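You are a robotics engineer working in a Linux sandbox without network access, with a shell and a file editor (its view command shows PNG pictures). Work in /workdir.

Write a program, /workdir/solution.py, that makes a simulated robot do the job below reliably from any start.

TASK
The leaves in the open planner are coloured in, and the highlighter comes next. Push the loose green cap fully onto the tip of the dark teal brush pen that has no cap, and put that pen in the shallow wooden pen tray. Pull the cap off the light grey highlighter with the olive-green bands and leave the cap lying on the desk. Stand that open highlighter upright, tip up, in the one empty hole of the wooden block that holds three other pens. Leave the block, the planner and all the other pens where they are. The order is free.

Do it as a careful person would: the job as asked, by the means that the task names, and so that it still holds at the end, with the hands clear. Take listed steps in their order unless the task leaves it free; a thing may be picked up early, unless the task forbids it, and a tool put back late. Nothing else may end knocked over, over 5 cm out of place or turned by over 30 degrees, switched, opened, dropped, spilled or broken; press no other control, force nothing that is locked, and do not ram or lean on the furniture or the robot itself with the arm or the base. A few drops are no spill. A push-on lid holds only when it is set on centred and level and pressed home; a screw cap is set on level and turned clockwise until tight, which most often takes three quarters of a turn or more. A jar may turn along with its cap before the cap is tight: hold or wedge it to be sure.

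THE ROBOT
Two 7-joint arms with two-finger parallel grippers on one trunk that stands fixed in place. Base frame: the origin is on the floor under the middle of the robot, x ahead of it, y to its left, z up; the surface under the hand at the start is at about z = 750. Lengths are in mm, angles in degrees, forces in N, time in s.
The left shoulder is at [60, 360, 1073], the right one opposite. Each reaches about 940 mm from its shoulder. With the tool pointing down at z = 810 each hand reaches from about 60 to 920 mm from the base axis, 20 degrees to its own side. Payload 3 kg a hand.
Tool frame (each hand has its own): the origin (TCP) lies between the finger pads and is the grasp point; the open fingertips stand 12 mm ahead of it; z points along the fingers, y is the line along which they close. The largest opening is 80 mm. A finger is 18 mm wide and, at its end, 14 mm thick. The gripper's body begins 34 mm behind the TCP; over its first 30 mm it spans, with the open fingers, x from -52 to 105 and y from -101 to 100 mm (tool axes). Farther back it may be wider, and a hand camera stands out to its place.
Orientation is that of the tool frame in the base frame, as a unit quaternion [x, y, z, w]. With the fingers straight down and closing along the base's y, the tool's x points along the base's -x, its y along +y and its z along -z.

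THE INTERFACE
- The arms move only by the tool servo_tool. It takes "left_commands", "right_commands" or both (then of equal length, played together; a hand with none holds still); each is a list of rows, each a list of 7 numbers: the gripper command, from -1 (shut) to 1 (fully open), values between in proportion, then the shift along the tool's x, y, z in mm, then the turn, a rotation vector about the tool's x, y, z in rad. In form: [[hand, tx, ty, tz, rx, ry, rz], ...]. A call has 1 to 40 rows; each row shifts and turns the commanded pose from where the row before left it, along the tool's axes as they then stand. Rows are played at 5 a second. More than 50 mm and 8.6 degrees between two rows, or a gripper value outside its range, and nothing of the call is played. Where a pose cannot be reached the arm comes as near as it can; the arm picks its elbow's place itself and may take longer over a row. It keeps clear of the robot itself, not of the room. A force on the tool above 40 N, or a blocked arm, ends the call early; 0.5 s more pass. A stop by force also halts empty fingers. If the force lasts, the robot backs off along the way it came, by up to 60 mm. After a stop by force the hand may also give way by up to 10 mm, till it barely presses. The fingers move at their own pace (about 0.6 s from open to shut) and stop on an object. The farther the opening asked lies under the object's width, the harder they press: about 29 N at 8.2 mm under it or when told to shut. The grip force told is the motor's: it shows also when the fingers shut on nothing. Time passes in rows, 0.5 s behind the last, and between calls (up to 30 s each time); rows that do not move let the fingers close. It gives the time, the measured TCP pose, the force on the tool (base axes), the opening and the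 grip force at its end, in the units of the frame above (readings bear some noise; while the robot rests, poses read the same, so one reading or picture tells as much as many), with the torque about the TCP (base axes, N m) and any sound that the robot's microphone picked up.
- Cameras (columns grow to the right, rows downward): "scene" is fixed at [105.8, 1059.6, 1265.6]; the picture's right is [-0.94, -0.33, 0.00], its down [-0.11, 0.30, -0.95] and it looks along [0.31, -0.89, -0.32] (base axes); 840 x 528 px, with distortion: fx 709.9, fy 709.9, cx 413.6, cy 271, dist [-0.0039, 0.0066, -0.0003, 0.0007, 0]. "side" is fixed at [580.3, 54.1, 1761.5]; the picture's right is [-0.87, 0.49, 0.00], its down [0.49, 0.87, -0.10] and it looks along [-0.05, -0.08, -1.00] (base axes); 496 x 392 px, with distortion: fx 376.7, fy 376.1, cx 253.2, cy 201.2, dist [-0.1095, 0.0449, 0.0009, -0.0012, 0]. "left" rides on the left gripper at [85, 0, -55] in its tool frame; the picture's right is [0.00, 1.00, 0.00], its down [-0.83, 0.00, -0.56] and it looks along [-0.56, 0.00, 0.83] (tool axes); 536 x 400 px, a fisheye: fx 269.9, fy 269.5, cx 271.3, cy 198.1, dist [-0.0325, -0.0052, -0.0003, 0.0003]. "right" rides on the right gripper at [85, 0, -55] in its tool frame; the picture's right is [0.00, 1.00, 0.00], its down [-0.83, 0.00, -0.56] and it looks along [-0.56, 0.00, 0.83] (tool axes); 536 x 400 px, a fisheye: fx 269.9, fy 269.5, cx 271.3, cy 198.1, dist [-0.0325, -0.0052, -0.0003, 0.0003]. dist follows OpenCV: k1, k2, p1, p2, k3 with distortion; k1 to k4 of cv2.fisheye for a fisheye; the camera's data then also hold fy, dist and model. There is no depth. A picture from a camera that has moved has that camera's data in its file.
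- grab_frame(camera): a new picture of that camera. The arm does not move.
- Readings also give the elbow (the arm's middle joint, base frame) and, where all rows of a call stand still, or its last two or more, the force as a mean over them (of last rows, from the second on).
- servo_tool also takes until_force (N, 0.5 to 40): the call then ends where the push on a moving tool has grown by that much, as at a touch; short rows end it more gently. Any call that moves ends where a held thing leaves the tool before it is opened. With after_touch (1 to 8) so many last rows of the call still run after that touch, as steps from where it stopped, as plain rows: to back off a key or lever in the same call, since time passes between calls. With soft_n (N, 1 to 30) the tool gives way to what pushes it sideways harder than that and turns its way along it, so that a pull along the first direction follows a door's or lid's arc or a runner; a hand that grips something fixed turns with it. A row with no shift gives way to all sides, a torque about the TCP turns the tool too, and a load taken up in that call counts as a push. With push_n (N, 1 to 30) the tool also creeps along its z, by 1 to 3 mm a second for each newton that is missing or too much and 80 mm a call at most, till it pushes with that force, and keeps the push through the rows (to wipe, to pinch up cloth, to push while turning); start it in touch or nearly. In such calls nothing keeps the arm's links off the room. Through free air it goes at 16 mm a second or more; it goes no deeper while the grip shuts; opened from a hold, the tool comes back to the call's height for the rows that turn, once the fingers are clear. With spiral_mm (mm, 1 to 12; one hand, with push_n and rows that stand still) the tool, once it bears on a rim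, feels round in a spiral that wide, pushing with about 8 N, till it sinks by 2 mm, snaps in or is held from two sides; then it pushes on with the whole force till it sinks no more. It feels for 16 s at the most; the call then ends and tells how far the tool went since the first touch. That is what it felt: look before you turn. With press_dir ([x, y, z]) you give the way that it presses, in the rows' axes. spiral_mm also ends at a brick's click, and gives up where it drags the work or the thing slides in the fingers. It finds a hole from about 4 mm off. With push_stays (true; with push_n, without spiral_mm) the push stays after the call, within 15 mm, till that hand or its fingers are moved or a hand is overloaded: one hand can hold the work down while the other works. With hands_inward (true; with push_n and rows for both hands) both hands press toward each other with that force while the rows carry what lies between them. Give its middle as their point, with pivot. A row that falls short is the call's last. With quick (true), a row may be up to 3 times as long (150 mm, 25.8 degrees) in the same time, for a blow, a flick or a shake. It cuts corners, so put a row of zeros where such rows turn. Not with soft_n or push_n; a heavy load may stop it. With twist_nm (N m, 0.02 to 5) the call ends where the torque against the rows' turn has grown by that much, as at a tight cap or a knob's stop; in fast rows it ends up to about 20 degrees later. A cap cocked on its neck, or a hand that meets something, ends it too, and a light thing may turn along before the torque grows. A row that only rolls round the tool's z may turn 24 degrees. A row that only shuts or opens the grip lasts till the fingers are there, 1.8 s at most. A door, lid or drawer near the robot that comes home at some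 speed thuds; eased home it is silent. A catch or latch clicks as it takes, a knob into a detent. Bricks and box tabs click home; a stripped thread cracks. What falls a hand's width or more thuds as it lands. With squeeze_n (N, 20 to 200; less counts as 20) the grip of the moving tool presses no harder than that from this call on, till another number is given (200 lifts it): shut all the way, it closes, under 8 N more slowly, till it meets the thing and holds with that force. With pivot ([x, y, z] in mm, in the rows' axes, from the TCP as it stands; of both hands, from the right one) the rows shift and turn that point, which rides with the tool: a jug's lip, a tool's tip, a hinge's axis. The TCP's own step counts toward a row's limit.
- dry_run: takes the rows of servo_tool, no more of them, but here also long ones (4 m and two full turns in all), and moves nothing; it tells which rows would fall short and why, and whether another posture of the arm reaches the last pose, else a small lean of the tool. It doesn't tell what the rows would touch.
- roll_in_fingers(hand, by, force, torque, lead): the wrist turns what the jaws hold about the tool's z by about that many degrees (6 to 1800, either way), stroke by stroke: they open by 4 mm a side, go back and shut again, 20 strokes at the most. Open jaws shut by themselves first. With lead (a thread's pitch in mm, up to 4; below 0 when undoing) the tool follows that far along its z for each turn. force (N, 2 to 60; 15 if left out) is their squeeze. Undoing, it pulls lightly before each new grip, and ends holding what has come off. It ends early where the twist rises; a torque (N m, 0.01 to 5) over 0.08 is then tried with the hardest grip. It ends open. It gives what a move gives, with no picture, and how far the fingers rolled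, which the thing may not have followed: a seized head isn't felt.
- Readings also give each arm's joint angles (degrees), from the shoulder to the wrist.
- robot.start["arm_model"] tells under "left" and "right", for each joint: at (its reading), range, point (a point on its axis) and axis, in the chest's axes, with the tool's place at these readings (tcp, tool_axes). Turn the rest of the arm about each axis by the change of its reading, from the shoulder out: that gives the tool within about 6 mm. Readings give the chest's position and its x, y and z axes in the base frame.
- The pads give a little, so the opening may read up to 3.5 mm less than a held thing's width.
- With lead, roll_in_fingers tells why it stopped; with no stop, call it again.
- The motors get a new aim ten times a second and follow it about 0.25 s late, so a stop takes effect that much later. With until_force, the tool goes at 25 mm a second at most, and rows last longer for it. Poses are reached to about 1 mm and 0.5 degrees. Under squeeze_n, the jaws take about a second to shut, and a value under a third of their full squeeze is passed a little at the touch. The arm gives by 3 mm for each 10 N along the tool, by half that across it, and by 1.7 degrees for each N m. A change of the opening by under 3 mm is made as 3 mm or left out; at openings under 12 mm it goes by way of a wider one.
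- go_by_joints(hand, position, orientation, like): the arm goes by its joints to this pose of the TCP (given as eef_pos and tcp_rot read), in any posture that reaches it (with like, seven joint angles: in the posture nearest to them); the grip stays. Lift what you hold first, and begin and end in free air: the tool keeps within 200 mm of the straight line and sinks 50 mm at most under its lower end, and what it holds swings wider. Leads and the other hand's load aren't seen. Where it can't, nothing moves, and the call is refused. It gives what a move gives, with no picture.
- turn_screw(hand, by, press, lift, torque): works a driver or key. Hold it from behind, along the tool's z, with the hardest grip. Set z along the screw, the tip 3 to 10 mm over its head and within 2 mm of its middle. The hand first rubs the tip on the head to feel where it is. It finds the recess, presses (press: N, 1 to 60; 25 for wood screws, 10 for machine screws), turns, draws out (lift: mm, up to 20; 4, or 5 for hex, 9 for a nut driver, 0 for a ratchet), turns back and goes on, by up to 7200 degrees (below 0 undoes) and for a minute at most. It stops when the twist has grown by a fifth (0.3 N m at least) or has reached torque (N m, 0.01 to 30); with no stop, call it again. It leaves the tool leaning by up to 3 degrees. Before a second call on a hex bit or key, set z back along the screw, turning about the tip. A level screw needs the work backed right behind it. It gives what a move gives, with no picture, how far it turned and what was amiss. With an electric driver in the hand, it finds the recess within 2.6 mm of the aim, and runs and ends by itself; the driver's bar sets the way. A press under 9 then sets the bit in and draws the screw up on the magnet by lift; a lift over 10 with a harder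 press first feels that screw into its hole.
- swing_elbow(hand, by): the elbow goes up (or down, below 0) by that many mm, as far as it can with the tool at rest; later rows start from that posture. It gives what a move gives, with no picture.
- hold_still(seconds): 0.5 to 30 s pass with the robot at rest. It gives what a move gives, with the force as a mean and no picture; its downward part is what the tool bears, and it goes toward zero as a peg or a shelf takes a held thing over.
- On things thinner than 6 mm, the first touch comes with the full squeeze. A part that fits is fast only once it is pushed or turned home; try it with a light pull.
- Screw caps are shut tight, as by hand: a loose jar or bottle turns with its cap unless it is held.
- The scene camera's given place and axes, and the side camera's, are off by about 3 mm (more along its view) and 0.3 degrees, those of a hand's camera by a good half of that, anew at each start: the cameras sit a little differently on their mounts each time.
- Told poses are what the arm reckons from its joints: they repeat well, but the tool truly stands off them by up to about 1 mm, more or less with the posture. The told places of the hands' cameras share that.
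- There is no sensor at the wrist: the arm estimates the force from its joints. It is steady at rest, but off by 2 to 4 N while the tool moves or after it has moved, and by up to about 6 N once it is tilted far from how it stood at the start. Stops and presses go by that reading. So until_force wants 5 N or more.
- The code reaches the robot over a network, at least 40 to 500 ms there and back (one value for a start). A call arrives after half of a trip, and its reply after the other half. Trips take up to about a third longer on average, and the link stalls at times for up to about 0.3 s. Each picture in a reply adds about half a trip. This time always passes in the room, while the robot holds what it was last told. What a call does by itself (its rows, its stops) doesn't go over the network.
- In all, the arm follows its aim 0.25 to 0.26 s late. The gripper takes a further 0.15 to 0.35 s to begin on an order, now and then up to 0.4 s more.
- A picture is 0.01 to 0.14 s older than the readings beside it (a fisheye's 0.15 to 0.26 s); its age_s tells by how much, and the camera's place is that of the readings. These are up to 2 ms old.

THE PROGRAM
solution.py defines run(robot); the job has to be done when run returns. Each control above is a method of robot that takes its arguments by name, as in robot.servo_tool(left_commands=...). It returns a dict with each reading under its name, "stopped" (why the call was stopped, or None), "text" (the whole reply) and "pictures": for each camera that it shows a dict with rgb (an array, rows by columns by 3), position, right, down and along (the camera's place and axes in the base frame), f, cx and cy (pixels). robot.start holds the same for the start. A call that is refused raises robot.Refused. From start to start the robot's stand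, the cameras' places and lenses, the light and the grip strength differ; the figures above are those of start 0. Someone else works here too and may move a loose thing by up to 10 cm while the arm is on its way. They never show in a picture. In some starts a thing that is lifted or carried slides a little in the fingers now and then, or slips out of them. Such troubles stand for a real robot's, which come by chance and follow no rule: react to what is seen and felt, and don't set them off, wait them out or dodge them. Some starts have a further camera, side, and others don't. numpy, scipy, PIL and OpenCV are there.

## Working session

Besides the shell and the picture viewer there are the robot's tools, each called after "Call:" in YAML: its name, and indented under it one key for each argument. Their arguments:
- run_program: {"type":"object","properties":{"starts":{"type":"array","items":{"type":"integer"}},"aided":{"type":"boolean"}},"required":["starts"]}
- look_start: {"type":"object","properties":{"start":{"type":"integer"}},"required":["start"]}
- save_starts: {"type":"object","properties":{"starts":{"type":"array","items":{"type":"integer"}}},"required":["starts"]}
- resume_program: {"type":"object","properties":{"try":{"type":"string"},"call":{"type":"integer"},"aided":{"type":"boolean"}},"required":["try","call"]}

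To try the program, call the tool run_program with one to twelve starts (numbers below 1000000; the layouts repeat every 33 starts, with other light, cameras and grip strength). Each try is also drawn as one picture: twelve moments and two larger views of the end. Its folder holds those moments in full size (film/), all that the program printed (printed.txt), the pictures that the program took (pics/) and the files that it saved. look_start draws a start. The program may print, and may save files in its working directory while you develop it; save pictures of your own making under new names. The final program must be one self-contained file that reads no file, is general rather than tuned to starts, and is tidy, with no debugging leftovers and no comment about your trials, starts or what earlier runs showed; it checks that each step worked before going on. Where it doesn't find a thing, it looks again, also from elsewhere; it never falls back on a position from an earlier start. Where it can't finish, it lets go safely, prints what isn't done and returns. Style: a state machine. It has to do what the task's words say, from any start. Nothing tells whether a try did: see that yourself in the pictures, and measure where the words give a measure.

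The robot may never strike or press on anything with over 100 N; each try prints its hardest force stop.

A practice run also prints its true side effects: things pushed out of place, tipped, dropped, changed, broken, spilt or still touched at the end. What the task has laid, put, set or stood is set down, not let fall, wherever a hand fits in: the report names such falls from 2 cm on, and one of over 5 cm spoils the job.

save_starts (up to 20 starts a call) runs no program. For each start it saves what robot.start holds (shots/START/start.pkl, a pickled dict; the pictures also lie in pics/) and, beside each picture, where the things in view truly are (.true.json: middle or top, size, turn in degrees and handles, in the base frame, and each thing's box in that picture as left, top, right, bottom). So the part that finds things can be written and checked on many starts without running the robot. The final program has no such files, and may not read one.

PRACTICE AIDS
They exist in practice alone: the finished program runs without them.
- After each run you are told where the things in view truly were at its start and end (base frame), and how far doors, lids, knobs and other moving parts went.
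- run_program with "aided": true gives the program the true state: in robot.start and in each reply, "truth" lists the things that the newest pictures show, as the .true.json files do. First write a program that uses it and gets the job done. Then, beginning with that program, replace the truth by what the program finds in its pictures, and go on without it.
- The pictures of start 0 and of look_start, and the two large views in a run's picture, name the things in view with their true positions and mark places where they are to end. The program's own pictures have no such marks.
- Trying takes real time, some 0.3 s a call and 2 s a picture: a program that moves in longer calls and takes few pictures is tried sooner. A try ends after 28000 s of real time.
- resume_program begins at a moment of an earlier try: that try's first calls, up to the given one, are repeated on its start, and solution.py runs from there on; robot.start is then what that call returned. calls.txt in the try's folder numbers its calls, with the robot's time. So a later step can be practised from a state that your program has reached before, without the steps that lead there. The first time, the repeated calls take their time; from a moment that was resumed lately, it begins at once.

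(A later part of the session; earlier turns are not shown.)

```bash
cd /workdir; sed -n 1,345p src/p3_job.py
```

```text
# ---------------------------------------------------------------- room to work in

WORKPLACE = np.array([640.0, -250.0, DESK])  # where the two hands, held level, meet with ease


def bare(view, points):
    return np.maximum(view.paint_at("wood", points), view.paint_at("pale", points)) > 0.4


class DeskMap:
    """Which patches round the workplace were bare when they were last seen."""

    grain, elbow_room = 3.0, 39.0

    def __init__(self):
        steps = np.arange(-300, 300, self.grain)
        self.cells = grid(WORKPLACE[0] + steps, WORKPLACE[1] + steps, DESK)
        self.bare = np.zeros(self.cells.shape[:2], np.uint8)

    def update(self, view):
        seen = view.sees(self.cells) & (np.linalg.norm(self.cells - view.camera.place, axis=-1) < 420)
        self.bare[seen] = bare(view, self.cells)[seen]

    def spot(self, length, cost, tray):
        """The middle and the direction of a bare strip that long, off the tray and where the cost is least."""
        free = np.pad(cv2.medianBlur(self.bare, 3)[1:-1, 1:-1], 1)
        if tray:
            free[(np.abs(tray.inner(self.cells)[..., :2]) < TRAY.half).all(axis=-1)] = 0
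        room = self.grain * cv2.distanceTransform(free, cv2.DIST_L2, 5)
        reach = int(length / 2 / self.grain)
        choices = []
        for heading in (180, 160, 140, 120, 100):
            end = np.rint(reach * level(heading)[1::-1]).astype(int)
            strip = cv2.line(np.zeros((2 * reach + 1,) * 2, np.uint8), reach - end, reach + end, 1)
            total = cost + 20 * np.maximum(self.elbow_room - cv2.erode(room, strip), 0)
            choices.append((total.min(), Pose(self.cells.reshape(-1, 3)[total.argmin()], attitude(heading))))
        return min(choices, key=lambda choice: choice[0])[1]


def free_lane(views, tray):
    """A line in the tray along the widest bare strip of its floor, as far askew as that allows: it is longer so."""
    half_x, half_y = TRAY.half - TRAY.wall
    across = np.arange(-half_y + 2, half_y, 2.0)
    cells = tray.outer(grid(np.linspace(-0.8, 0.8, 17) * half_x, across, TRAY.floor))
    seen = sum(view.sees(cells).sum(axis=0) for view in views)
    clear = sum((view.sees(cells) & bare(view, cells)).sum(axis=0) for view in views)
    taken = np.r_[-half_y, across[clear <= 0.5 * seen], half_y]
    widest = np.argmax(np.diff(taken))
    low, high = taken[widest:widest + 2]
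    return Pose((0, (low + high) / 2, TRAY.floor), attitude(np.clip((high - low - 48) / 3.3, 0, 16)))


def lies_in_tray(sighting, tray):
    """Whether both ends of a pen show between the tray's walls."""
    view, shape, pen = sighting.view, sighting.guess.shape, sighting.pose
    tray = sight(view, Guess(TRAY, tray, TRAY.slack)).pose
    ray = pen.place - view.camera.place
    pen = pen.shifted(ray * (tray.place[2] + TRAY.floor + shape.radii.max() - pen.place[2]) / ray[2])
    return (np.abs(tray.inner([pen.along(shape.rear), pen.along(shape.front)])[:, :2]) < TRAY.half - TRAY.wall).all()


def clears(tool, block):
    """Whether a hand can come to this pose along its fingers without meeting the block or its pens."""
    x, y, z = tool.inner(block.outer(BLOCK.solid())).T
    fingers = (np.abs(x) < 16) & (np.abs(y) < 45) & (z < 18)
    palm = (np.abs(x) < 44) & (np.abs(y) < 112) & (z < -22)
    camera = (x > -70) & (x < 120) & (np.abs(y) < np.where(z < -85, 65, 35)) & (z < -22)
    return not (fingers | palm | camera).any()


# ---------------------------------------------------------------- the job

# Which hand takes a thing, at which station, and between which stations the hold is fit for fine work.
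Hold = namedtuple("Hold", "side station least most")
HOLDS = {
    PEN: Hold("right", 34, 22, 40),
    CAPPED_PEN: Hold("right", 34, 15, 42),
    PEN_CAP: Hold("left", 5, -6, 16),
    CAPPED_MARKER: Hold("left", 18, 6, 32),
    MARKER: Hold("left", 18, 6, 42),
    MARKER_CAP: Hold("right", 0, -15, 15),
}
CAPS = (PEN_CAP, MARKER_CAP)  # short enough to be pinched end to end, and to come to rest on end
# A way to take a thing: where and how the hand is set relative to it, what the jaws close on, and how handy it is.
Grasp = namedtuple("Grasp", "station yaw tilt lean aside width cost")
HELD_SLACK = (3, 0.8, 1.5, 0, 3, 0.5)
END_ON = -33.0  # the slope at which a load points at the hand's camera
CAMERA_DIP = 15.0  # how far a hand may tilt toward its camera with the fingertips on the desk
HELD_ENOUGH, HELD_SURE = 0.5, 0.8  # scores for a thing in a hand, where shade dulls its paints
FACING = turn((180, 0, 0))  # from the axes of one level hand to those of the other
SKEW = 30.0  # hands that are this far from facing each other see with both cameras what one alone cannot
SKEWED = turn((180 + SKEW, 0, 0))

# A step's state, what it needs in the hands, whether it is fine work, and what it needs on the desk.
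Step = namedtuple("Step", "aim state loads fine fixtures")
STEPS = (
    Step("set the green cap on the brush pen", "mate", (PEN, PEN_CAP), True, ()),
    Step("push the green cap home", "press", (CAPPED_PEN,), True, ()),
    Step("lay the brush pen in the tray", "stow", (CAPPED_PEN,), False, (TRAY,)),
    Step("pull the cap off the highlighter", "uncap", (CAPPED_MARKER,), True, ()),
    Step("lay the highlighter's cap on the desk", "lay_cap", (MARKER_CAP,), False, ()),
    Step("stand the highlighter in the block", "stand", (MARKER,), True, (BLOCK,)),
    Step("take the hands clear", "withdraw", (), False, ()),
)
PATIENCE = 20  # troubles after which a step is given up

# Viewpoints of the left hand, which the right one mirrors: x, y, height over the desk and pitch.
VIEWPOINTS = (((540, 185, 250, 22), (720, 150, 220, 12)),
              ((450, 125, 220, 20), (600, 330, 230, 15), (740, 300, 200, 5), (660, 125, 210, 15)),
              ((450, 380, 240, 15), (560, 240, 240, 30), (730, 125, 200, -15), (700, 420, 210, 0)))


def held(shape, side, pose):
    return Guess(shape, pose, HELD_SLACK, side)


def above_desk(shape, sighting):
    """The pose of a sighting, moved along the line of sight if it lies lower than the desk allows."""
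    ray = sighting.pose.place - sighting.view.camera.place
    return sighting.pose.shifted(ray * max(DESK + shape.radius(0) - sighting.pose.place[2], 0) / ray[2])


def lying(pose):
    """Where a thing would lie that fell from this pose."""
    return Pose((*pose.place[:2], DESK + Rod.rest), turn(azimuth_of(pose.axes[:, 0]) * UP))


def slope_of(load):
    """The angle by which the load's end on the camera's side points away from the palm."""
    x, _, z = load.pose.axes[:, 0]
    return np.degrees(np.arcsin(z * np.sign(x)))


def pivoted(load, slope):
    """The load turned between the pads to this slope."""
    pads = Pose((0, 0, 7))
    return load._replace(pose=pads * Pose(axes=turn((0, slope_of(load) - slope, 0))) * pads.inverse() * load.pose)


def is_handy(load, fine=True):
    hold, station = HOLDS[load.shape], load.pose.inner(np.zeros(3))[0]
    square = load.pose.axes[0, 0] > 0.9 and -10 < slope_of(load) < 8
    return load.hand == hold.side and (not fine or square and hold.least <= station <= hold.most)


def is_end_to_end(pose):
    return abs(pose.axes[1, 0]) > 0.7


def in_fingers(tool, pose):
    """The pose that a pen or a cap has in the tool frame once the pads have squared it up."""
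    pose = tool.inverse() * pose
    direction = unit(pose.axes[:, 0] * [1, is_end_to_end(pose), 1])
    across = unit(np.cross([0, 0, 1], direction))
    return Pose(pose.place * [1, 0, 1], np.transpose([direction, across, np.cross(direction, across)]))


def grasps(shape, pose):
    """The ways to take a thing: across it at several stations, and a cap also end to end or from the top."""
    if is_upright(pose):
        top = np.sign(pose.axes[2, 0]) * (shape.length / 2 - 8)
        return [Grasp(top, yaw, -CAMERA_DIP, 0, 0, 2 * shape.radius(top), 0) for yaw in range(0, 360, 30)]
    hold = HOLDS[shape]
    stations = {part * shape.rear: 4.5 + 2 * part for part in (0.1, 0.3, 0.5, 0.7, 0.85)}
    stations.update({hold.least + 4: 1, hold.most - 4: 1, hold.station: 0})
    slants = [(tilt, 0) for tilt in (-CAMERA_DIP, -8, 0, 8, 18, 30)] + [(0, lean) for lean in (-9, -6, -3, 3, 6, 9)]
    ways = [Grasp(station, yaw, tilt, lean, 0, 2 * shape.radius(station),
                  stations[station] + yaw / 45 + abs(tilt) / 6 + lean ** 2 / 12)
            for station, yaw, (tilt, lean) in product(stations, (0, 180), slants)]
    if shape in CAPS:
        ways += [Grasp(0, yaw + skew, tilt, 0, aside, shape.length, 7 + (abs(skew) / 10 + abs(aside) / 4) ** 2 + tilt / 6)
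                 for yaw, skew, aside, tilt in product((90, 270), range(-24, 25, 8), range(-6, 7, 3), (0, 15))]
    return ways


def likeness(way, others):
    return sum(int(way.station == other.station) + int(abs(way.width - other.width) < 5) for other in others)


def grasp_tool(shape, pose, way):
    """The tool's pose for a grasp, with the fingertips on the ground if the thing lies."""
    direction = level(0) if is_upright(pose) else pose.axes[:, 0]
    along = attitude(azimuth_of(direction), np.degrees(np.arcsin(direction[2])))
    axes = along @ turn((0, 0, way.yaw)) @ turn((way.lean, way.tilt, 0))
    corner = np.abs(along[:, 2] @ axes) @ (FINGER_HALF, 19, FINGERTIP)
    place = pose.along(way.station) + (shape.radius(way.station) - corner) * along[:, 2]
    return Pose(place + way.aside * axes[:, 0], axes)


def crowding(view, tool, width, tray):
    """The cost of what is in the way of the fingers: other things in the picture, and the tray's walls."""
    aside = width / 2 + np.linspace(3, 23, 11)
    feet = tool.outer(grid(np.linspace(-1, 1, 9) * (FINGER_HALF + 2), np.r_[-aside, aside], FINGERTIP - 6))
    cost = 30 * view.paint_at("thing", feet).mean()
    if tray:
        outside = (np.abs(tray.inner(feet)[..., :2]) - TRAY.half).max(axis=-1)
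        on_wall = (-TRAY.wall < outside) & (outside < 0)
        cost += 15 * on_wall.any() + 50 * on_wall.mean()
    return cost


class Job:
    """The state machine: each state does one thing, checks it and gives the next state."""

    def __init__(self, robot):
        self.rig, self.desk = Rig(robot), DeskMap()
        # The things that are in no hand, each with its pose, or None while that is not known.
        self.places = dict.fromkeys((PEN, PEN_CAP, CAPPED_MARKER, TRAY, BLOCK))
        self.first_views, self.surveys = [], 0
        self.step, self.done, self.too_far = None, set(), set()
        self.troubles, self.misses, self.bad_grasps = Counter(), Counter(), defaultdict(list)

    def run(self):
        state = self.choose
        while state:
            try:
                state = state()
            except Trouble as trouble:
                print(f"Trouble while trying to {self.step.aim}: {trouble}")
                self.troubles[self.step.state] += 1
                state = self.recover if self.is_open(STEPS[-1]) else None
        for step in STEPS:
            if step.state not in self.done:
                print("Not done:", step.aim)

    # ---- what to do next

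    def is_open(self, step):
        there = [*self.places, *(load.shape for load in self.rig.loads.values() if load)]
        return (step.state not in self.done and self.troubles[step.state] < PATIENCE
                and all(shape in there for shape in step.loads))

    def choose(self):
        steps = [step for step in STEPS if self.is_open(step)]
        if not steps:
            return None
        step = self.step = steps[0]
        for side, load in self.rig.loads.items():
            if load and (not any(load.shape in later.loads for later in steps)
                         or load.shape in step.loads and not is_handy(load, step.fine)):
                return partial(self.put_down, side)
        for shape in step.fixtures + tuple(sorted(step.loads, key=lambda s: self.taker(s) == HOLDS[s].side)):
            if shape in self.places and not self.places[shape]:
                return partial(self.survey, shape)
            if shape in self.places and shape in step.loads:
                side = self.taker(shape)
                return partial(self.put_down, side) if self.rig.loads[side] else partial(self.fetch, shape, side)
        return getattr(self, step.state)

    def taker(self, shape):
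        """The hand that is to pick a thing up: the usual one, unless it lies too far from that."""
        usual, pose = HOLDS[shape].side, self.places.get(shape)
        far = bool(pose) and span(usual, pose.place) > max(FULL_SPAN, span(other(usual), pose.place))
        return other(usual) if far != (shape in self.too_far) else usual

    def complete(self):
        self.done.add(self.step.state)
        return self.choose

    def recover(self):
        """Note what has fallen, open the empty hands and take both out of the way."""
        rig = self.rig
        self.places.update({shape: lying(pose) for shape, pose in rig.dropped.items()})
        rig.dropped.clear()
        for side in SIDES:
            if not rig.loads[side] and rig.grips[side] == SHUT:
                rig.release(side)
        rig.part()
        return self.choose

    # ---- finding things

    def best_sighting(self, views, shape):
        """The best sighting of a thing on the desk; the more often it was missed, the odder the ways it may lie."""
        misses = self.misses[shape]
        enough = shape.enough - 0.02 * min(misses, 4)

        def scans(pitch, crowded=False):
            return [(s.score * s.share, s) for view in views for s in scan(view, shape, pitch, crowded)
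                    if s.score * s.share > enough and not self.is_other(s)]

        found = scans(0)
        if self.places[shape]:
            known = [sight(view, Guess(shape, self.places[shape], shape.slack)) for view in views]
            found += [(s.score + 0.02, s) for s in known if s.score > enough - 0.08 and s.share > 0.4]
        if shape in CAPS and misses:
            found += scans(90) + scans(-90)
        if shape in HOLDS and misses > 1 and not found:
            found = scans(0, crowded=True)
        return max(found, key=lambda pair: pair[0], default=(0, None))[1]

    def is_other(self, sighting):
        """What the job has made or let fall is not to be mistaken for a look-alike that lay there from the start."""
        guess = sighting.guess._replace(pose=sighting.pose)
        if guess.shape in (CAPPED_PEN, MARKER, MARKER_CAP) or guess.crowded or is_upright(guess.pose):
            before = (sight(view, guess) for view in self.first_views)
            return any(s.share > 0.5 and s.score > sighting.score - 0.25 for s in before)
        return False

    def find(self, view, shape):
        sighting = self.best_sighting([view], shape)
        self.places[shape] = sighting and sighting.pose
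        if not sighting:
            self.misses[shape] += 1
            raise Trouble(f"the {shape.name} is not where it was")
        return sighting

    def overlook(self, side, point, heading, ahead=-20.0):
        """A picture from above a point, the wrist as near that heading as it turns with ease."""
        easy = easy_heading(side, point)
        heading = easy + np.clip(wrap(heading - easy), -150, 150)
        pose = Pose(point + ahead * level(heading), attitude(heading, 12))
        self.rig.travel({side: raised(side, pose)})
        view = self.rig.look(side)
        self.desk.update(view)
        return view

    def survey(self, wanted):
        """Look the desk over for all that is missing, each time from other viewpoints."""
        rig, views = self.rig, []
        for x, y, height, pitch in VIEWPOINTS[self.surveys % len(VIEWPOINTS)]:
            rig.travel({side: Pose((x, np.copysign(y, SHOULDERS[side][1]), DESK + height), attitude(180, pitch))
                        for side in SIDES})
            views += [rig.look(side) for side in SIDES]
        self.surveys += 1
        self.first_views = self.first_views or views
        for view in views:
            self.desk.update(view)
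        for shape in [shape for shape, pose in self.places.items() if not pose]:
            sighting = self.best_sighting(views, shape)
            self.places[shape] = sighting and sighting.pose
            self.misses[shape] += not sighting
        if not self.places[wanted]:
            raise Trouble(f"the {wanted.name} is nowhere to be seen")
        return self.choose

    def spot(self, length=0.0, sides=()):
        """Bare desk near the workplace: for these hands to reach down to or, with none named, for both held level."""
        cells, block = self.desk.cells, self.places[BLOCK]
        excess = [span(side, cells) - EASY_SPAN for side in sides]
        if block:  # the wrist of a level hand stands far out behind it
            excess.append((220 if sides else 420) - np.linalg.norm(cells - block.place, axis=-1))
        cost = np.linalg.norm(cells - WORKPLACE, axis=-1) + 20 * np.maximum(excess, 0).sum(axis=0)
```

```bash
cd /workdir; sed -n 346,690p src/p3_job.py
```

```text
        return self.desk.spot(length, cost, self.places[TRAY])

    def sight_load(self, view, load):
        """A sighting of a held thing, which may have slid in the fingers; None if it does not show."""
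        found = [s for s in [sight(view, load)] if s.share > 0.05]
        if not found or found[0].score < HELD_SURE:
            loose = load._replace(slack=load.slack * np.array([4, 1, 1, 1, 2, 1]))
            found += [s for s in (sight(view, pivoted(loose, slope)) for slope in (-15, 0, 15)) if s.share > 0.15]
        found = [s for s in found if s.score > HELD_ENOUGH]
        return max(found, key=lambda s: s.score + 0.1 * (s.guess is load), default=None)

    def adopt(self, sightings):
        """Take over the poses that fit these sightings best, for things in a hand and on the desk alike."""
        sightings = list(filter(None, sightings))
        poses = fuse(sightings)
        for shape, side in ((s.guess.shape, s.guess.hand) for s in sightings):
            if side:
                self.rig.loads[side] = held(shape, side, poses[shape])
            else:
                self.places[shape] = poses[shape]

    def inspect(self, side):
        """Measure with a hand's own camera how it holds its load; one that does not show has sagged end on to it."""
        load = self.rig.loads[side]
        if is_end_to_end(load.pose):
            return
        sighting = self.sight_load(self.rig.look(side), load)
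        if sighting:
            self.adopt([sighting])
        else:
            self.rig.loads[side] = pivoted(load, END_ON)

    def check_hold(self, side):
        if not is_handy(self.rig.loads[side]):
            raise Trouble(f"the {self.rig.loads[side].shape.name} has slid in the fingers")

    # ---- taking and laying

    def plan_grasp(self, side, sighting):
        """The handiest grasp that has room and is within reach; those like one that has failed come later."""
        view, shape, pose = sighting.view, sighting.guess.shape, sighting.pose
        tray, block = self.places[TRAY], self.places[BLOCK]
        tray = tray and sight(view, Guess(TRAY, tray, TRAY.slack)).pose
        ways = [(way, grasp_tool(shape, pose, way)) for way in grasps(shape, pose)]
        ways = [(way.cost + crowding(view, tool, way.width, tray) + 3 * likeness(way, self.bad_grasps[shape]), way, tool)
                for way, tool in ways if can_turn(side, tool) and (not block or clears(tool, block))]
        for _, way, tool in sorted(ways, key=lambda entry: entry[0])[:40]:
            if self.rig.reaches(side, tool):
                return way
        self.too_far ^= {shape}
        raise Trouble(f"the {shape.name} is out of the {side} hand's reach")

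    def fetch(self, shape, side):
        rig, pose = self.rig, self.places[shape]
        rig.grips[side] = WIDE
        heading = azimuth_of(pose.axes[:, 0]) + 100 * self.misses[shape]
        sighting = self.find(self.overlook(side, pose.place, heading, 100 if is_upright(pose) else -20), shape)
        pose, way = sighting.pose, self.plan_grasp(side, sighting)

        rig.move({side: rig.route(side, backed(grasp_tool(shape, pose, way), 60))}, stride=25)
        girth = max(way.width, 2 * shape.radii.max())
        rig.grips[side] = girth + 13
        for distance in (30, 24):
            sighting = sight(rig.look(side), sighting.guess._replace(pose=pose, slack=(4, 3, 8, 0, 4, 3)))
            if not shows(sighting):
                raise Trouble(f"the {shape.name} does not show under the hand")
            pose = self.places[shape] = above_desk(shape, sighting)
            tool = grasp_tool(shape, pose, way)
            rig.move({side: [backed(tool, distance)]}, stride=10)

        grounded = rig.touch(side, backed(tool, -7), stride=1.25)
        if tool.inner(rig.pose(side).place)[2] < -6:  # a finger stands on something beside it
            rig.move({side: [backed(rig.pose(side), 4)]})
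            rig.jaws(side, girth + 4)
            grounded = rig.touch(side, backed(tool, -7))
        in_hand = in_fingers(backed(tool, 1) if grounded else rig.pose(side), pose)
        if tool.inner(rig.pose(side).place)[2] > -9:
            rig.jaws(side, SHUT, GENTLE if shape in CAPS else FIRM)
        if not -4 < rig.opening(side) - way.width < 3.5:
            self.bad_grasps[shape].append(way)
            raise Trouble(f"the fingers did not get round the {shape.name} alone")
        del self.places[shape], self.misses[shape]
        self.bad_grasps[shape].clear()
        self.too_far.discard(shape)
        rig.loads[side] = held(shape, side, in_hand)
        rig.move({side: [backed(rig.pose(side), 45)]}, stride=12)
        self.inspect(side)
        return self.choose

    def tool_to_lay(self, side, ground):
        """The tool's pose for laying its load along a line on the ground, whichever way round is easier."""
        load = self.rig.loads[side]
        self.rig.loads[side] = pivoted(load, np.clip(slope_of(load), -CAMERA_DIP, 30))  # the ground does the rest
        middle = Pose((-(load.shape.rear + load.shape.front) / 2, 0, -load.shape.radii.max()))
        tools = [self.rig.tool_for(side, ground * Pose(axes=turn((0, 0, flip))) * middle) for flip in (0, 180)]
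        return min(tools, key=lambda tool: abs(steering(side, tool)[0] - easy_heading(side, tool.place)))

    def lay(self, side, ground):
        """Lower the load till it or the fingers meet the ground, let go, and see where it lies."""
        rig, shape = self.rig, self.rig.loads[side].shape
        tool = self.tool_to_lay(side, ground)
        rig.move({side: [tool.shifted(14 * UP)]}, stride=15)
        if not rig.touch(side, tool.shifted(-8 * UP)):
            raise Trouble(f"the {shape.name} met no ground")
        pose = self.places[shape] = rig.load_pose(side)
        rig.shift(side, 2 * UP)
        rig.release(side)
        rig.move({side: [backed(rig.pose(side), 40)]}, stride=15)
        rig.grips[side] = WIDE
        return self.find(self.overlook(side, pose.place, steering(side, tool)[0]), shape)

    def lay_on_desk(self, side):
        rig, shape = self.rig, self.rig.loads[side].shape
        sides = {side, HOLDS[shape].side}
        self.overlook(side, self.spot(sides=sides).place + (0, 60 * OUTWARD[side], 0), 180)
        self.inspect(side)
        ground = self.spot(shape.length, sides)
        rig.travel({side: self.tool_to_lay(side, ground).shifted(80 * UP)})
        return self.lay(side, ground)

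    def put_down(self, side):
        """Lay a load on the bare desk, to be taken again in a better hold or left there."""
        self.troubles[self.step.state] += 1
        self.lay_on_desk(side)
        return self.choose

    def insert(self, tool_at, most, least):
        """Lower the left hand's load till it bears; where that comes too soon, it is on a rim and tries beside it."""
        rig = self.rig
        for offset in ((0, 0), (2, 0), (-2, 0), (0, 2), (0, -2)):
            rig.move({"left": [tool_at(-4, offset)]}, stride=4)
            for depth in (7, most):
                if rig.touch("left", tool_at(depth, offset), force=6, stride=1.5):
                    break
            if rig.pose("left").place[2] < tool_at(least, offset).place[2]:
                return True
            rig.move({"left": [tool_at(-4, offset)]}, stride=5)
        return False

    # ---- the brush pen

    def plant(self):
        """Stand the held brush pen on its rear end, so that the desk takes the push on the cap."""
        rig = self.rig
        upright = Pose(self.spot().place - PEN.rear * UP, attitude(INWARD["right"] - SKEW, 90))
        rig.travel({"right": rig.tool_for("right", upright.shifted(30 * UP)), "left": resting("left", True)})
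        self.inspect("right")
        self.check_hold("right")
        rig.move({"right": [rig.tool_for("right", upright.shifted(10 * UP))]}, stride=10)
        if not rig.touch("right", rig.tool_for("right", upright.shifted(-10 * UP))):
            raise Trouble("the brush pen did not meet the desk")
        load, gap = rig.loads["right"], rig.load_pose("right").along(PEN.rear)[2] - DESK
        rig.loads["right"] = load._replace(pose=load.pose * Pose((-gap, 0, 0)))

    def cap_tool(self, depth, offset=(0, 0)):
        """The left tool's pose with the pen's tip that deep in the cap, which is set back and aside by the offset."""
        back, aside = offset
        cap = self.rig.load_pose("right") * Pose(axes=SKEWED) * Pose((PEN.front - PEN_CAP.rear - depth, aside, -back))
        return self.rig.tool_for("left", cap)

    def mate(self):
        """Measure pen and cap side by side and one over the other, then lower the cap onto the tip."""
        rig = self.rig
        self.plant()
        rig.move({"left": rig.route("left", self.cap_tool(-10, (130, 0)))})
        loads, sightings = dict(rig.loads), []
        loads["right"] = loads["right"]._replace(slack=(0.8, *HELD_SLACK[1:]))
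        for stops in (((38, (60, 16)), (38, (32, 16))), ((-8, (32, 16)), (-8, (0, 0)))):
            rig.move({"left": [self.cap_tool(*stop) for stop in stops]}, stride=12)
            views = [rig.look(side) for side in SIDES]
            sightings += [self.sight_load(view, loads[side]) for view in views for side in SIDES]
            if not all(sightings[-2:]):
                self.inspect("left")
                raise Trouble("the cap and the pen's tip do not show")
            self.adopt(sightings)
            self.check_hold("left")

        if not self.insert(self.cap_tool, most=42, least=19):
            raise Trouble("the cap does not go onto the pen")
        rig.release("left")
        rig.loads["right"] = rig.loads["right"]._replace(shape=CAPPED_PEN)
        rig.shift("left", 45 * UP)
        return self.complete()

    def press(self):
        """Push on the cap's end with the side of the shut fingers till it snaps home."""
        rig = self.rig
        if rig.load_pose("right").along(PEN.rear)[2] > DESK + 10:
            self.plant()
        top = rig.load_pose("right") * Pose(axes=SKEWED) * Pose((CAPPED_PEN.front + FINGER_HALF, 0, -1))
        if np.linalg.norm(rig.pose("left").place - top.place) > 60:
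            rig.move({"left": rig.route("left", top.shifted(30 * UP))})
        rig.jaws("left", SHUT)
        rig.move({"left": [top.shifted(12 * UP)]}, stride=8)
        rig.sounds, firm = "", False
        if rig.touch("left", top.shifted(-5 * UP)):
            for force in (20, 28):
                firm = rig.touch("left", rig.pose("left").shifted(-28 * UP), force)
                if "snap" in rig.sounds:
                    break
        rig.move({"left": [top.shifted(30 * UP)]}, stride=10)
        rig.make_way("left", [top])

        view, load = rig.look("right"), rig.loads["right"]
        capped, uncapped = (sight(view, load._replace(shape=shape)) for shape in (CAPPED_PEN, PEN))
        if uncapped.score > capped.score:
            rig.loads["right"] = load._replace(shape=PEN)
            self.places[PEN_CAP] = None
            self.done.discard("mate")
            raise Trouble("the cap has come off the pen")
        if not ("snap" in rig.sounds or firm):
            raise Trouble("the cap has not gone home")
        return self.complete()

    def stow(self):
        rig, tray = self.rig, self.places[TRAY]
        far = self.find(self.overlook("right", tray.place, 180), TRAY)
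        tray = far.pose
        lane = free_lane([far.view, *self.first_views], tray)
        rig.travel({"right": self.tool_to_lay("right", tray * lane).shifted(80 * UP)})

        view, load = rig.look("right"), rig.loads["right"]
        near, in_hand = sight(view, Guess(TRAY, tray, TRAY.slack)), self.sight_load(view, load)
        if not in_hand or slope_of(load._replace(pose=in_hand.pose)) < -CAMERA_DIP:
            return partial(self.put_down, "right")
        self.adopt([far, near, in_hand])
        if not lies_in_tray(self.lay("right", self.places[TRAY] * lane), self.places[TRAY]):
            raise Trouble("the brush pen does not lie inside the tray")
        return self.complete()

    # ---- the highlighter

    def uncap(self):
        """Hold the highlighter upright with one hand and pull its cap straight up with the other."""
        rig = self.rig
        upright = Pose(self.spot().place + 108 * UP, attitude(INWARD["left"], 90))
        at_cap = Pose((MARKER_CAP_SEAT, 0, 5), FACING)
        rig.grips["right"] = 32
        rig.travel({"left": resting("left", True), "right": backed(upright * at_cap, 140)})
        self.inspect("left")
        self.check_hold("left")
        rig.move({"left": rig.route("left", rig.tool_for("left", upright))})
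        rig.move({"right": [backed(upright * at_cap, 50)]})
        sightings = [self.sight_load(rig.look(side), rig.loads["left"]) for side in SIDES]
        if not any(sightings):
            raise Trouble("the highlighter does not show in the hand")
        self.adopt(sightings)
        self.check_hold("left")

        load, marker = rig.loads["left"], rig.load_pose("left")
        rig.move({"right": [marker * at_cap]}, stride=12)
        rig.jaws("right", SHUT)
        if not 8 < rig.opening("right") < 17:
            raise Trouble("the fingers did not close on the highlighter's cap")
        in_right = in_fingers(rig.pose("right"), marker)
        rig.sounds = ""
        try:
            rig.shift("right", 14 * marker.axes[:, 0], stride=1.5)
            rig.shift("right", 30 * marker.axes[:, 0], stride=8)
        finally:
            self.sort_out(load, in_right)
        if "uncap" not in self.done:
            raise Trouble("the cap is still on the highlighter")
        return self.choose

    def sort_out(self, load, in_right):
        """After the pull: tell by the sound, the jaws and a picture what each hand has now."""
        rig = self.rig
        in_left, in_grip = bool(rig.loads["left"]), rig.opening("right") > 4
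        seen = load if in_left else held(CAPPED_MARKER, "right", in_right)
        view = rig.look(seen.hand)
        still_capped = sight(view, seen).score > max(sight(view, seen._replace(shape=MARKER)).score, HELD_ENOUGH)
        if still_capped and "pop" not in rig.sounds:
            if not in_left:
                rig.dropped.clear()
                rig.loads["right"] = seen
            return
        self.done.add("uncap")
        if in_left:
            rig.loads["left"] = load._replace(shape=MARKER)
        else:
            rig.dropped[MARKER] = rig.dropped.pop(CAPPED_MARKER)
        cap = in_right * Pose((MARKER_CAP_SEAT, 0, 0))
        if in_grip:
            rig.loads["right"] = held(MARKER_CAP, "right", cap)
        else:
            rig.dropped[MARKER_CAP] = rig.pose("right") * cap

    def lay_cap(self):
        if abs(self.lay_on_desk("right").pose.place[2] - DESK - 6) > 15:
            raise Trouble("the highlighter's cap does not lie on the desk")
        return self.complete()

    def marker_tool(self, depth, offset=(0, 0)):
        """The left tool's pose with the highlighter's rear end that deep in the block's empty hole."""
        marker = Pose(BLOCK.hole + (*offset, -depth - MARKER.rear), attitude(180, 90))
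        return self.rig.tool_for("left", self.places[BLOCK] * marker)

    def stand(self):
        """Lower the highlighter into the empty hole while the right hand's camera watches from the side."""
        rig = self.rig
        watch = Pose(BLOCK.hole - 125 * level(-65) + 165 * UP, attitude(115, -30))
        rig.travel({"left": self.places[BLOCK] * Pose((120, -120, 260), attitude(180, 90))})
        rig.move({"right": rig.route("right", self.places[BLOCK] * watch)})
        sightings = [self.find(rig.look("right"), BLOCK)]
        rig.move({"right": [self.places[BLOCK] * watch]})
        self.inspect("left")
        self.check_hold("left")
        load = rig.loads["left"]._replace(slack=(3, 0.8, 3, 0, 3, 0.5))
        rig.move({"left": [raised("left", self.marker_tool(-45))]}, stride=20)
        for depth in (-45, -7):
            rig.move({"left": [self.marker_tool(depth)]}, stride=20)
            views = [rig.look(side) for side in SIDES]
            block = sight(views[1], Guess(BLOCK, self.places[BLOCK], BLOCK.slack))
            found = [self.sight_load(view, load) for view in views]
            if block.score < BLOCK.enough - 0.2 or not any(found):
                raise Trouble("the highlighter and the hole do not show")
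            sightings += [block, *found]
            self.adopt(sightings)
            self.check_hold("left")
        self.adopt([*sightings, sight(views[0], Guess(BLOCK, self.places[BLOCK], BLOCK.slack), search=False)])

        if not self.insert(self.marker_tool, most=BLOCK.depth + 5, least=BLOCK.depth - 10):
            rig.move({"left": [self.marker_tool(-20)]}, stride=8)
            raise Trouble("the highlighter does not go into the hole")
        marker = rig.load_pose("left")
        rig.release("left")
        rig.move({"left": [backed(rig.pose("left"), 60)]}, stride=15)
        if not shows(sight(rig.look("right"), Guess(MARKER.beyond(-6), marker, (3, 3, 3, 0, 3, 3)))):
            self.places[MARKER] = None
            raise Trouble("the highlighter does not show in the hole")
        return self.complete()

    def withdraw(self):
        self.rig.part()
        return self.complete()


def run(robot):
    Job(robot).run()
```

```bash
cd /workdir; cat dev/hook.py dev/drop.py dev/log.sh dev/sum.py dev/dr.sh; dev/log.sh 028_start51 170 | tail -50
```

```text
# ======================= development hook (not part of the final program)
import pickle as _pk, traceback as _tb, time as _tm
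np.set_printoptions(precision=1, suppress=True, linewidth=200)
_N = [0]; _T = {}; _R = [None]; _CALLS = [0]
def _t():
    return "%5.1f c%d" % (_R[0].reading.get("time_s", 0), _CALLS[0])
def _pp(p):
    return "%s az%.0f el%.0f" % (p.place, azimuth_of(p.axes[:, 0]), np.degrees(np.arcsin(np.clip(p.axes[2, 0], -1, 1))))
_call0 = Rig._call
def _call(self, control, **kw):
    _CALLS[0] += 1
    r = _call0(self, control, **kw)
    t = r.get("truth") or []
    _T["now"] = t["things"] if isinstance(t, dict) else t
    for l in r["text"].splitlines():
        if l.startswith("heard"): print("      ", l)
    if r.get("stopped") and "as much as was asked" not in r["stopped"]: print("      ", _t(), "STOP", r["stopped"][:230], [r[s + "_force"] for s in SIDES if s + "_commands" in kw])
    if "fall short" in r["text"]: print("       DRY", r["text"][:110])
    for l in r["text"].splitlines():
        if "out of reach" in l: print("       SHORT", l[:250])
    if r.get("pictures") and "camera" in kw:
        _N[0] += 1
        pic = r["pictures"][kw["camera"]]
        _pk.dump(dict(pic=pic, cam=kw["camera"], truth=_T["now"], loads={s: l and (l.shape.name, l.pose.place, l.pose.axes) for s, l in self.loads.items()},
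                      state={k: v for k, v in self.reading.items() if k not in ("pictures", "truth")}), open("v%02d.pkl" % _N[0], "wb"))
    return r
Rig._call = _call
_look0 = Rig.look
def _look(self, side):
    v = _look0(self, side); v.n = _N[0]; v.truth = {t["name"]: t for t in _T["now"]}
    return v
Rig.look = _look
_NAMES = {"brush pen": "sage brush pen", "capped brush pen": "sage brush pen", "green cap": "sage pen cap", "highlighter": "olive highlighter",
          "open highlighter": "olive highlighter", "highlighter's cap": "olive highlighter cap"}
_sight0, _scan0, _fuse0, _quiet = sight, scan, fuse, [0]
def _show(s, tag):
    placed = carrier(s.view, s.guess) * s.pose
    t = s.view.truth.get(_NAMES.get(s.guess.shape.name))
    print("    %s v%02d%s %-17s %.2f/%.1f %s o%.1f%s" % (tag, s.view.n, s.view.side[0], s.guess.shape.name + ("*" if s.guess.hand else ""), s.score, s.share, _pp(s.pose), s.outline,
          " err%s" % (placed.place - t["centre"]) if t else ""))
def sight(view, guess, search=True):
    _quiet[0] += 1; s = _sight0(view, guess, search); _quiet[0] -= 1
    if not _quiet[0]: _show(s, "see ")
    return s
def scan(view, shape, pitch=0.0, crowded=False, count=3):
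    _quiet[0] += 1; found = _scan0(view, shape, pitch, crowded, count); _quiet[0] -= 1
    for s in found[:2]:
        if s.score * s.share > shape.enough - 0.1: _show(s, "scaC" if crowded else "scan")
    return found
def fuse(sightings, cameras_err=True):
    out = _fuse0(sightings, cameras_err)
    if not _quiet[0]:
        for shape, pose in out.items():
            s = [s for s in sightings if s.guess.shape is shape][-1]; t = s.view.truth.get(_NAMES.get(shape.name))
            print("    fuse", shape.name, _pp(pose), " err%s" % ((carrier(s.view, s.guess) * pose).place - t["centre"]) if t else "")
    return out
_touch0, _jaws0, _move0 = Rig.touch, Rig.jaws, Rig.move
def _touch(self, side, goal, force=5.0, stride=1.0):
    r = _touch0(self, side, goal, force, stride); print("   ", _t(), "touch", side, r, "at", self.pose(side).place, "off", self.pose(side).place - goal.place); return r
def _jaws(self, side, opening, squeeze=FIRM):
    _jaws0(self, side, opening, squeeze); print("   ", _t(), "jaws", side, round(opening), self.opening(side), self.reading[side + "_finger_force"])
def _move(self, paths, stride=35.0):
    _move0(self, paths, stride)
    for side, path in paths.items():
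        e = self.pose(side).place - path[-1].place; a = np.degrees(Rotation.from_matrix(self.pose(side).axes.T @ path[-1].axes).magnitude())
        if np.linalg.norm(e) > 2.5 or a > 1.2: print("   ", _t(), "MOVE ERR", side, path[-1].place, e, round(a, 1), self.reading[side + "_joint angles"])
Rig.touch, Rig.jaws, Rig.move = _touch, _jaws, _move
def _wrap(name):
    f = getattr(Job, name)
    def g(self, *a):
        print(_t(), name.upper(), *[getattr(x, "name", x) for x in a]); return f(self, *a)
    setattr(Job, name, g)
for _n in "recover survey fetch put_down mate press stow uncap lay_cap stand withdraw".split(): _wrap(_n)
_other0 = Job.is_other
def _other(self, s):
    _quiet[0] += 1; r = _other0(self, s); _quiet[0] -= 1
    if r: print("    (look-alike)", s.pose.place)
    return r
Job.is_other = _other
_spot0 = Job.spot
def _spot(self, length=0.0, sides=()):
    p = _spot0(self, length, sides); print("    spot", length, _pp(p)); return p
Job.spot = _spot
_plan0 = Job.plan_grasp
def _plan(self, side, sighting):
    _quiet[0] += 1
    try: w = _plan0(self, side, sighting)
    finally: _quiet[0] -= 1
    print("    GRASP", [round(float(x), 1) for x in w]); return w
Job.plan_grasp = _plan
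def run(robot):
    job = Job(robot); _R[0] = job.rig
    try: job.run()
    except Exception: print(_tb.format_exc())
    print(" " * 2600)
    print("END", _t(), dict(job.troubles), sorted(job.done))


# ======================= development: let loads fall on purpose, to practise the recovery
_DROP = dict(SHAPES=(PEN_CAP,), P=1 / 45, MOST=5, UNTIL="mate")
_rng = [None]; _drops = [0]; _job = [None]
_play1 = Rig._play
def _play(self, rows, still, **options):
    for side, own in rows.items():
        load = self.loads[side]
        if load and load.shape in _DROP["SHAPES"] and not options and _drops[0] < _DROP["MOST"] and self.load_pose(side).place[2] > 785:
            hit = np.flatnonzero(_rng[0].random(len(own)) < _DROP["P"])
            if len(hit):
                k = int(hit[0])
                while k > 30:
                    _play1(self, {s: r[:30] for s, r in rows.items()}, 0); rows = {s: r[30:] for s, r in rows.items()}; k -= 30
                cmd = {}
                for s, r in rows.items():
                    cmd.update(self._commands(s, (r + [[0] * 6] * 40)[:k + 5]))
                for row in cmd[side + "_commands"][k:]: row[0] = (self.opening(side) + 9) / 40 - 1
                self.reading = self._call(self.robot.servo_tool, **cmd)
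                _drops[0] += 1
                print("DROPPED", load.shape.name, "from", self.load_pose(side).place, "troubles before", sum(_job[0].troubles.values()))
                _job[0].troubles.clear(); _job[0].misses.clear(); _job[0].bad_grasps.clear()
                return _play1(self, {side: []}, 9)
    return _play1(self, rows, still, **options)
Rig._play = _play
_complete0 = Job.complete
def _complete(self):
    nxt = _complete0(self)
    return None if self.step.state == _DROP["UNTIL"] else nxt
Job.complete = _complete
_init0 = Job.__init__
def _init(self, robot):
    _init0(self, robot); _job[0] = self
    _rng[0] = np.random.default_rng(int(abs(robot.start["pictures"]["left"]["f"]) * 1e4) + int(np.asarray(robot.start["pictures"]["left"]["rgb"]).sum()))
Job.__init__ = _init
#!/bin/bash
cut -c1-${2:-170} /workdir/runs/$1/printed.txt | grep -v '^ *$'
import sys,re,glob
for d in sorted(glob.glob('/workdir/runs/%s_start*'%sys.argv[1]),key=lambda d:int(d.split('start')[1])):
    L=open(d+'/printed.txt').read().splitlines(); print('==',d.split('/')[-1],L[-1][:60] if L else '')
    for l in L:
        if re.search('Trouble|STOP|SHORT|thud|Not done|Traceback|Error|PUT_DOWN|look-alike',l): print('   ',l.strip()[:150])
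    m=[l for l in L if 'MOVE ERR' in l]; print('    moveerr',len(m),'dry',sum('DRY' in l for l in L),'touches',sum(' touch ' in l for l in L),'hole',[l.split()[4] for l in L if 'open highlighter  ' in l])
python3 /workdir/dev/drops.py $1 | sed -E 's/![^!]* is not where it was!/NW/g; s/![^!]* is nowhere to be seen!/NS/g; s/!fingers did not get round[^!]*!/BADG/g; s/,0,0,0,0//g'
    279.2 c107 MOVE ERR right [ 802.3 -375.4  807.4] [-1.2 -0.6 -2.9] 0.3 [1.1, 66.9, 0.9, 49.6, -12.3, 77.5, -36.1]
    see  v33r highlighter's cap* 0.94/0.3 [ 3.  -0.3  5.1] az-0 el-4 o0.9 err[-5.  -4.2  5.5]
    fuse highlighter's cap [ 2.3 -0.1  3.8] az-0 el-4  err[-4.3 -3.3  6.6]
279.2 c108 LAY_CAP
    spot 0.0 [ 640. -250.  750.] az180 el0
    see  v35r highlighter's cap* 0.96/0.3 [ 1.9 -0.1  1.3] az-1 el-8 o1.0 err[-5.3 -0.6  8.6]
    fuse highlighter's cap [ 1.2 -0.1  2.9] az-0 el-7  err[-5.  -0.6  6.9]
    spot 36.0 [ 640. -250.  750.] az100 el0
    294.7 c114 touch right True at [ 640.3 -248.7  769.2] off [ 0.5  0.5 18.4]
    298.1 c116 jaws right 25 24.8 0.0
    scan v36r highlighter's cap 0.89/1.0 [ 644.7 -249.1  757.1] az93 el-2 o0.9 err[ 1.7 -2.1  2.1]
    scan v36r highlighter's cap 0.88/1.0 [ 644.8 -249.1  756.9] az-87 el2 o0.9 err[ 1.8 -2.1  1.9]
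    see  v36r highlighter's cap 0.88/1.0 [ 644.8 -249.4  758.5] az-87 el3 o0.9 err[ 1.8 -2.4  3.5]
303.0 c119 STAND
    scan v37r wooden block      0.95/1.0 [519.1 216.3 748.6] az90 el-0 o1.0
    scan v37r wooden block      0.83/1.0 [519.6 216.7 748.6] az-90 el0 o0.8
    see  v37r wooden block      0.95/1.0 [519.1 216.3 748.6] az90 el-0 o1.0
    see  v38l open highlighter* 0.71/0.4 [-20.5   1.1   6.2] az0 el1 o0.8 err[-1.8  0.4 -0.8]
    see  v38l open highlighter* 0.26/0.0 [-24.1   0.5  11.4] az-0 el-19 o0.3 err[-1.2 -4.8 -4.4]
    see  v38l open highlighter* 0.71/0.4 [-20.5   1.1   6.2] az0 el1 o0.8 err[-1.8  0.4 -0.8]
    see  v38l open highlighter* 0.72/0.4 [-19.2   1.2   5.4] az0 el0 o0.8 err[-1.9  1.2  0.5]
    fuse open highlighter [-19.9   0.7   5.8] az0 el0  err[-1.4  0.8 -0.2]
    see  v40r wooden block      0.95/1.0 [519.9 216.7 748.3] az90 el-0 o1.0
    see  v39l open highlighter* 0.82/0.4 [-16.8   1.1   8.1] az0 el-2 o0.8 err[-1.3 -1.2  2.4]
    see  v40r open highlighter* 0.77/0.7 [-21.3  -1.8   6.4] az0 el-0 o0.9 err[ 1.6  0.3 -2.2]
    see  v40r open highlighter* 0.77/0.7 [-21.2  -1.6   6.5] az0 el-0 o0.9 err[ 1.4  0.2 -2.1]
    see  v40r open highlighter* 0.77/0.7 [-21.3  -1.8   6.4] az0 el-0 o0.9 err[ 1.6  0.3 -2.2]
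    see  v40r open highlighter* 0.77/0.7 [-21.4  -2.1   6.3] az0 el-0 o0.9 err[ 1.8  0.4 -2.3]
    fuse wooden block [519.7 216.6 748.6] az90 el-0 
    fuse open highlighter [-19.7   0.6   7.5] az0 el-0  err[-0.8 -0.7 -0.5]
    see  v42r wooden block      0.94/0.9 [520.2 216.7 748.3] az90 el-0 o1.0
    see  v41l open highlighter* 0.72/0.4 [-19.9   1.2   6. ] az0 el-0 o0.7 err[-1.8  0.8 -0.7]
    see  v41l open highlighter* 0.33/0.0 [-25.9  -0.1  12.2] az0 el-19 o0.3 err[-0.5 -5.4 -6.8]
    see  v41l open highlighter* 0.80/0.4 [-12.3   1.1   1.8] az-0 el-1 o0.8 err[-1.6  5.   6.9]
    see  v41l open highlighter* 0.73/0.4 [-20.6   1.2   6.1] az-0 el1 o0.7 err[-1.8  0.7 -1.4]
    see  v42r open highlighter* 0.79/0.7 [-20.9  -0.6   7.6] az0 el-0 o0.9 err[ 0.1 -0.8 -1.7]
    see  v42r open highlighter* 0.80/0.8 [-20.8  -0.4   7.7] az0 el-0 o0.9 err[-0.1 -0.9 -1.6]
    see  v42r open highlighter* 0.79/0.7 [-20.9  -0.6   7.6] az0 el-0 o0.9 err[ 0.1 -0.8 -1.7]
    see  v42r open highlighter* 0.79/0.7 [-21.   -0.8   7.5] az0 el-0 o0.9 err[ 0.3 -0.7 -1.8]
    fuse wooden block [519.6 217.4 748.6] az90 el-0 
    fuse open highlighter [-19.7   0.6   7.3] az0 el0  err[-1.1 -0.5 -0.5]
    see  v41l wooden block      0.92/0.2 [518.5 217.4 748.7] az90 el-0 o1.0
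    fuse wooden block [518.7 217.3 748.6] az90 el-0 
    fuse open highlighter [-20.2   0.5   7.1] az0 el0  err[-1.  -0.3 -1. ]
    339.2 c134 touch left False at [519.8 263.5 882. ] off [ 0.3 -0.  -0.2]
    346.8 c135 touch left True at [519.9 262.8 835.7] off [ 0.4 -0.7  5.5]
    348.9 c136 jaws left 23 22.9 0.1
    see  v43r open highlighter  0.63/1.0 [519.4 254.3 814.3] az21 el87 o0.9 err[-0.6 -0.7 -1.7]
351.0 c138 WITHDRAW
END 361.3 c140 {'lay_cap': 1} ['lay_cap', 'mate', 'press', 'stand', 'stow', 'uncap', 'withdraw']
```

```bash
cd /workdir; dev/log.sh 028_start51 190 | grep -n -A40 "UNCAP" | head -80
```

```text
93:211.4 c81 UNCAP
94-    spot 0.0 [ 640. -250.  750.] az180 el0
95-    see  v26l highlighter*      0.81/0.4 [-17.6   1.2   4.5] az0 el-0 o0.9 err[-1.2  2.   2.3]
96-    fuse highlighter [-17.7   0.5   5.3] az0 el-0  err[-0.5  1.1  2.2]
97-    see  v27l highlighter*      0.86/0.3 [-14.3   1.1   6.9] az0 el-4 o0.8 err[-1.5 -0.1  5.3]
98-    see  v28r highlighter*      0.55/0.8 [-20.1   0.6   4. ] az-0 el-0 o0.7 err[-1.   2.8 -0.5]
99-    see  v28r highlighter*      0.53/0.7 [-18.8   0.7   5.2] az-0 el0 o0.7 err[-1.   1.6  0.8]
100-    see  v28r highlighter*      0.55/0.8 [-20.2   0.6   3.9] az-0 el-1 o0.7 err[-1.   2.9 -0.6]
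101-    see  v28r highlighter*      0.93/0.0 [-56.8   0.9  -9.8] az-0 el17 o0.9 err[ -1.4  16.6 -37.2]
102-    fuse highlighter [-17.6   0.6   5.4] az-0 el-0  err[-1.   1.4  2. ]
103-    233.0 c89 jaws right 0 12.3 32.7
104-       heard: pop
105-    see  v29l highlighter*      0.38/0.4 [-18.9   1.3   3.4] az-0 el-1 o0.6 err[-1.7  3.2  0.6]
106-    see  v29l open highlighter* 0.83/0.4 [-16.8   1.3   4. ] az-0 el-0 o0.8 err[-1.8  2.6  2.7]
107-238.5 c92 LAY_CAP
108-    spot 0.0 [ 640. -250.  750.] az180 el0
109-       heard: thud
110-       246.6 c95 STOP stopped in row 26 (right hand): the held thing left the tool; the commanded pose is now the measured one [[0.9, 1.2, 0.1]]
111-Trouble while trying to lay the highlighter's cap on the desk: the right hand has lost its load
112-252.6 c95 RECOVER
113-    254.7 c96 jaws right 13 13.0 0.0
114-254.7 c96 FETCH highlighter's cap right
115-    scan v30r highlighter's cap 0.71/1.0 [ 785.2 -383.6  760.4] az-153 el16 o0.9 err[-7.8 -1.6  5.4]
116-    scan v30r highlighter's cap 0.66/1.0 [ 787.2 -385.5  756.6] az41 el-4 o0.9 err[-5.8 -3.5  1.6]
117-    see  v30r highlighter's cap 0.03/1.0 [ 662.3 -304.6  762.2] az178 el-0 o0.2 err[-130.7   77.4    7.2]
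118-    GRASP [0.0, 0.0, 0.0, 0.0, 0.0, 11.3, 0.0]
119-    see  v31r highlighter's cap 0.89/1.0 [ 790.  -384.   763.8] az-140 el20 o0.8 err[-3.  -2.   8.8]
120-    see  v32r highlighter's cap 0.90/1.0 [ 791.5 -384.6  762.1] az-138 el18 o0.9 err[-1.5 -2.6  7.1]
121-    274.6 c105 touch right False at [ 792.4 -384.4  764.5] off [1.1 0.3 3. ]
122-    277.1 c106 jaws right 0 12.0 17.9
123-    279.2 c107 MOVE ERR right [ 802.3 -375.4  807.4] [-1.2 -0.6 -2.9] 0.3 [1.1, 66.9, 0.9, 49.6, -12.3, 77.5, -36.1]
124-    see  v33r highlighter's cap* 0.94/0.3 [ 3.  -0.3  5.1] az-0 el-4 o0.9 err[-5.  -4.2  5.5]
125-    fuse highlighter's cap [ 2.3 -0.1  3.8] az-0 el-4  err[-4.3 -3.3  6.6]
126-279.2 c108 LAY_CAP
127-    spot 0.0 [ 640. -250.  750.] az180 el0
128-    see  v35r highlighter's cap* 0.96/0.3 [ 1.9 -0.1  1.3] az-1 el-8 o1.0 err[-5.3 -0.6  8.6]
129-    fuse highlighter's cap [ 1.2 -0.1  2.9] az-0 el-7  err[-5.  -0.6  6.9]
130-    spot 36.0 [ 640. -250.  750.] az100 el0
131-    294.7 c114 touch right True at [ 640.3 -248.7  769.2] off [ 0.5  0.5 18.4]
132-    298.1 c116 jaws right 25 24.8 0.0
133-    scan v36r highlighter's cap 0.89/1.0 [ 644.7 -249.1  757.1] az93 el-2 o0.9 err[ 1.7 -2.1  2.1]
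```

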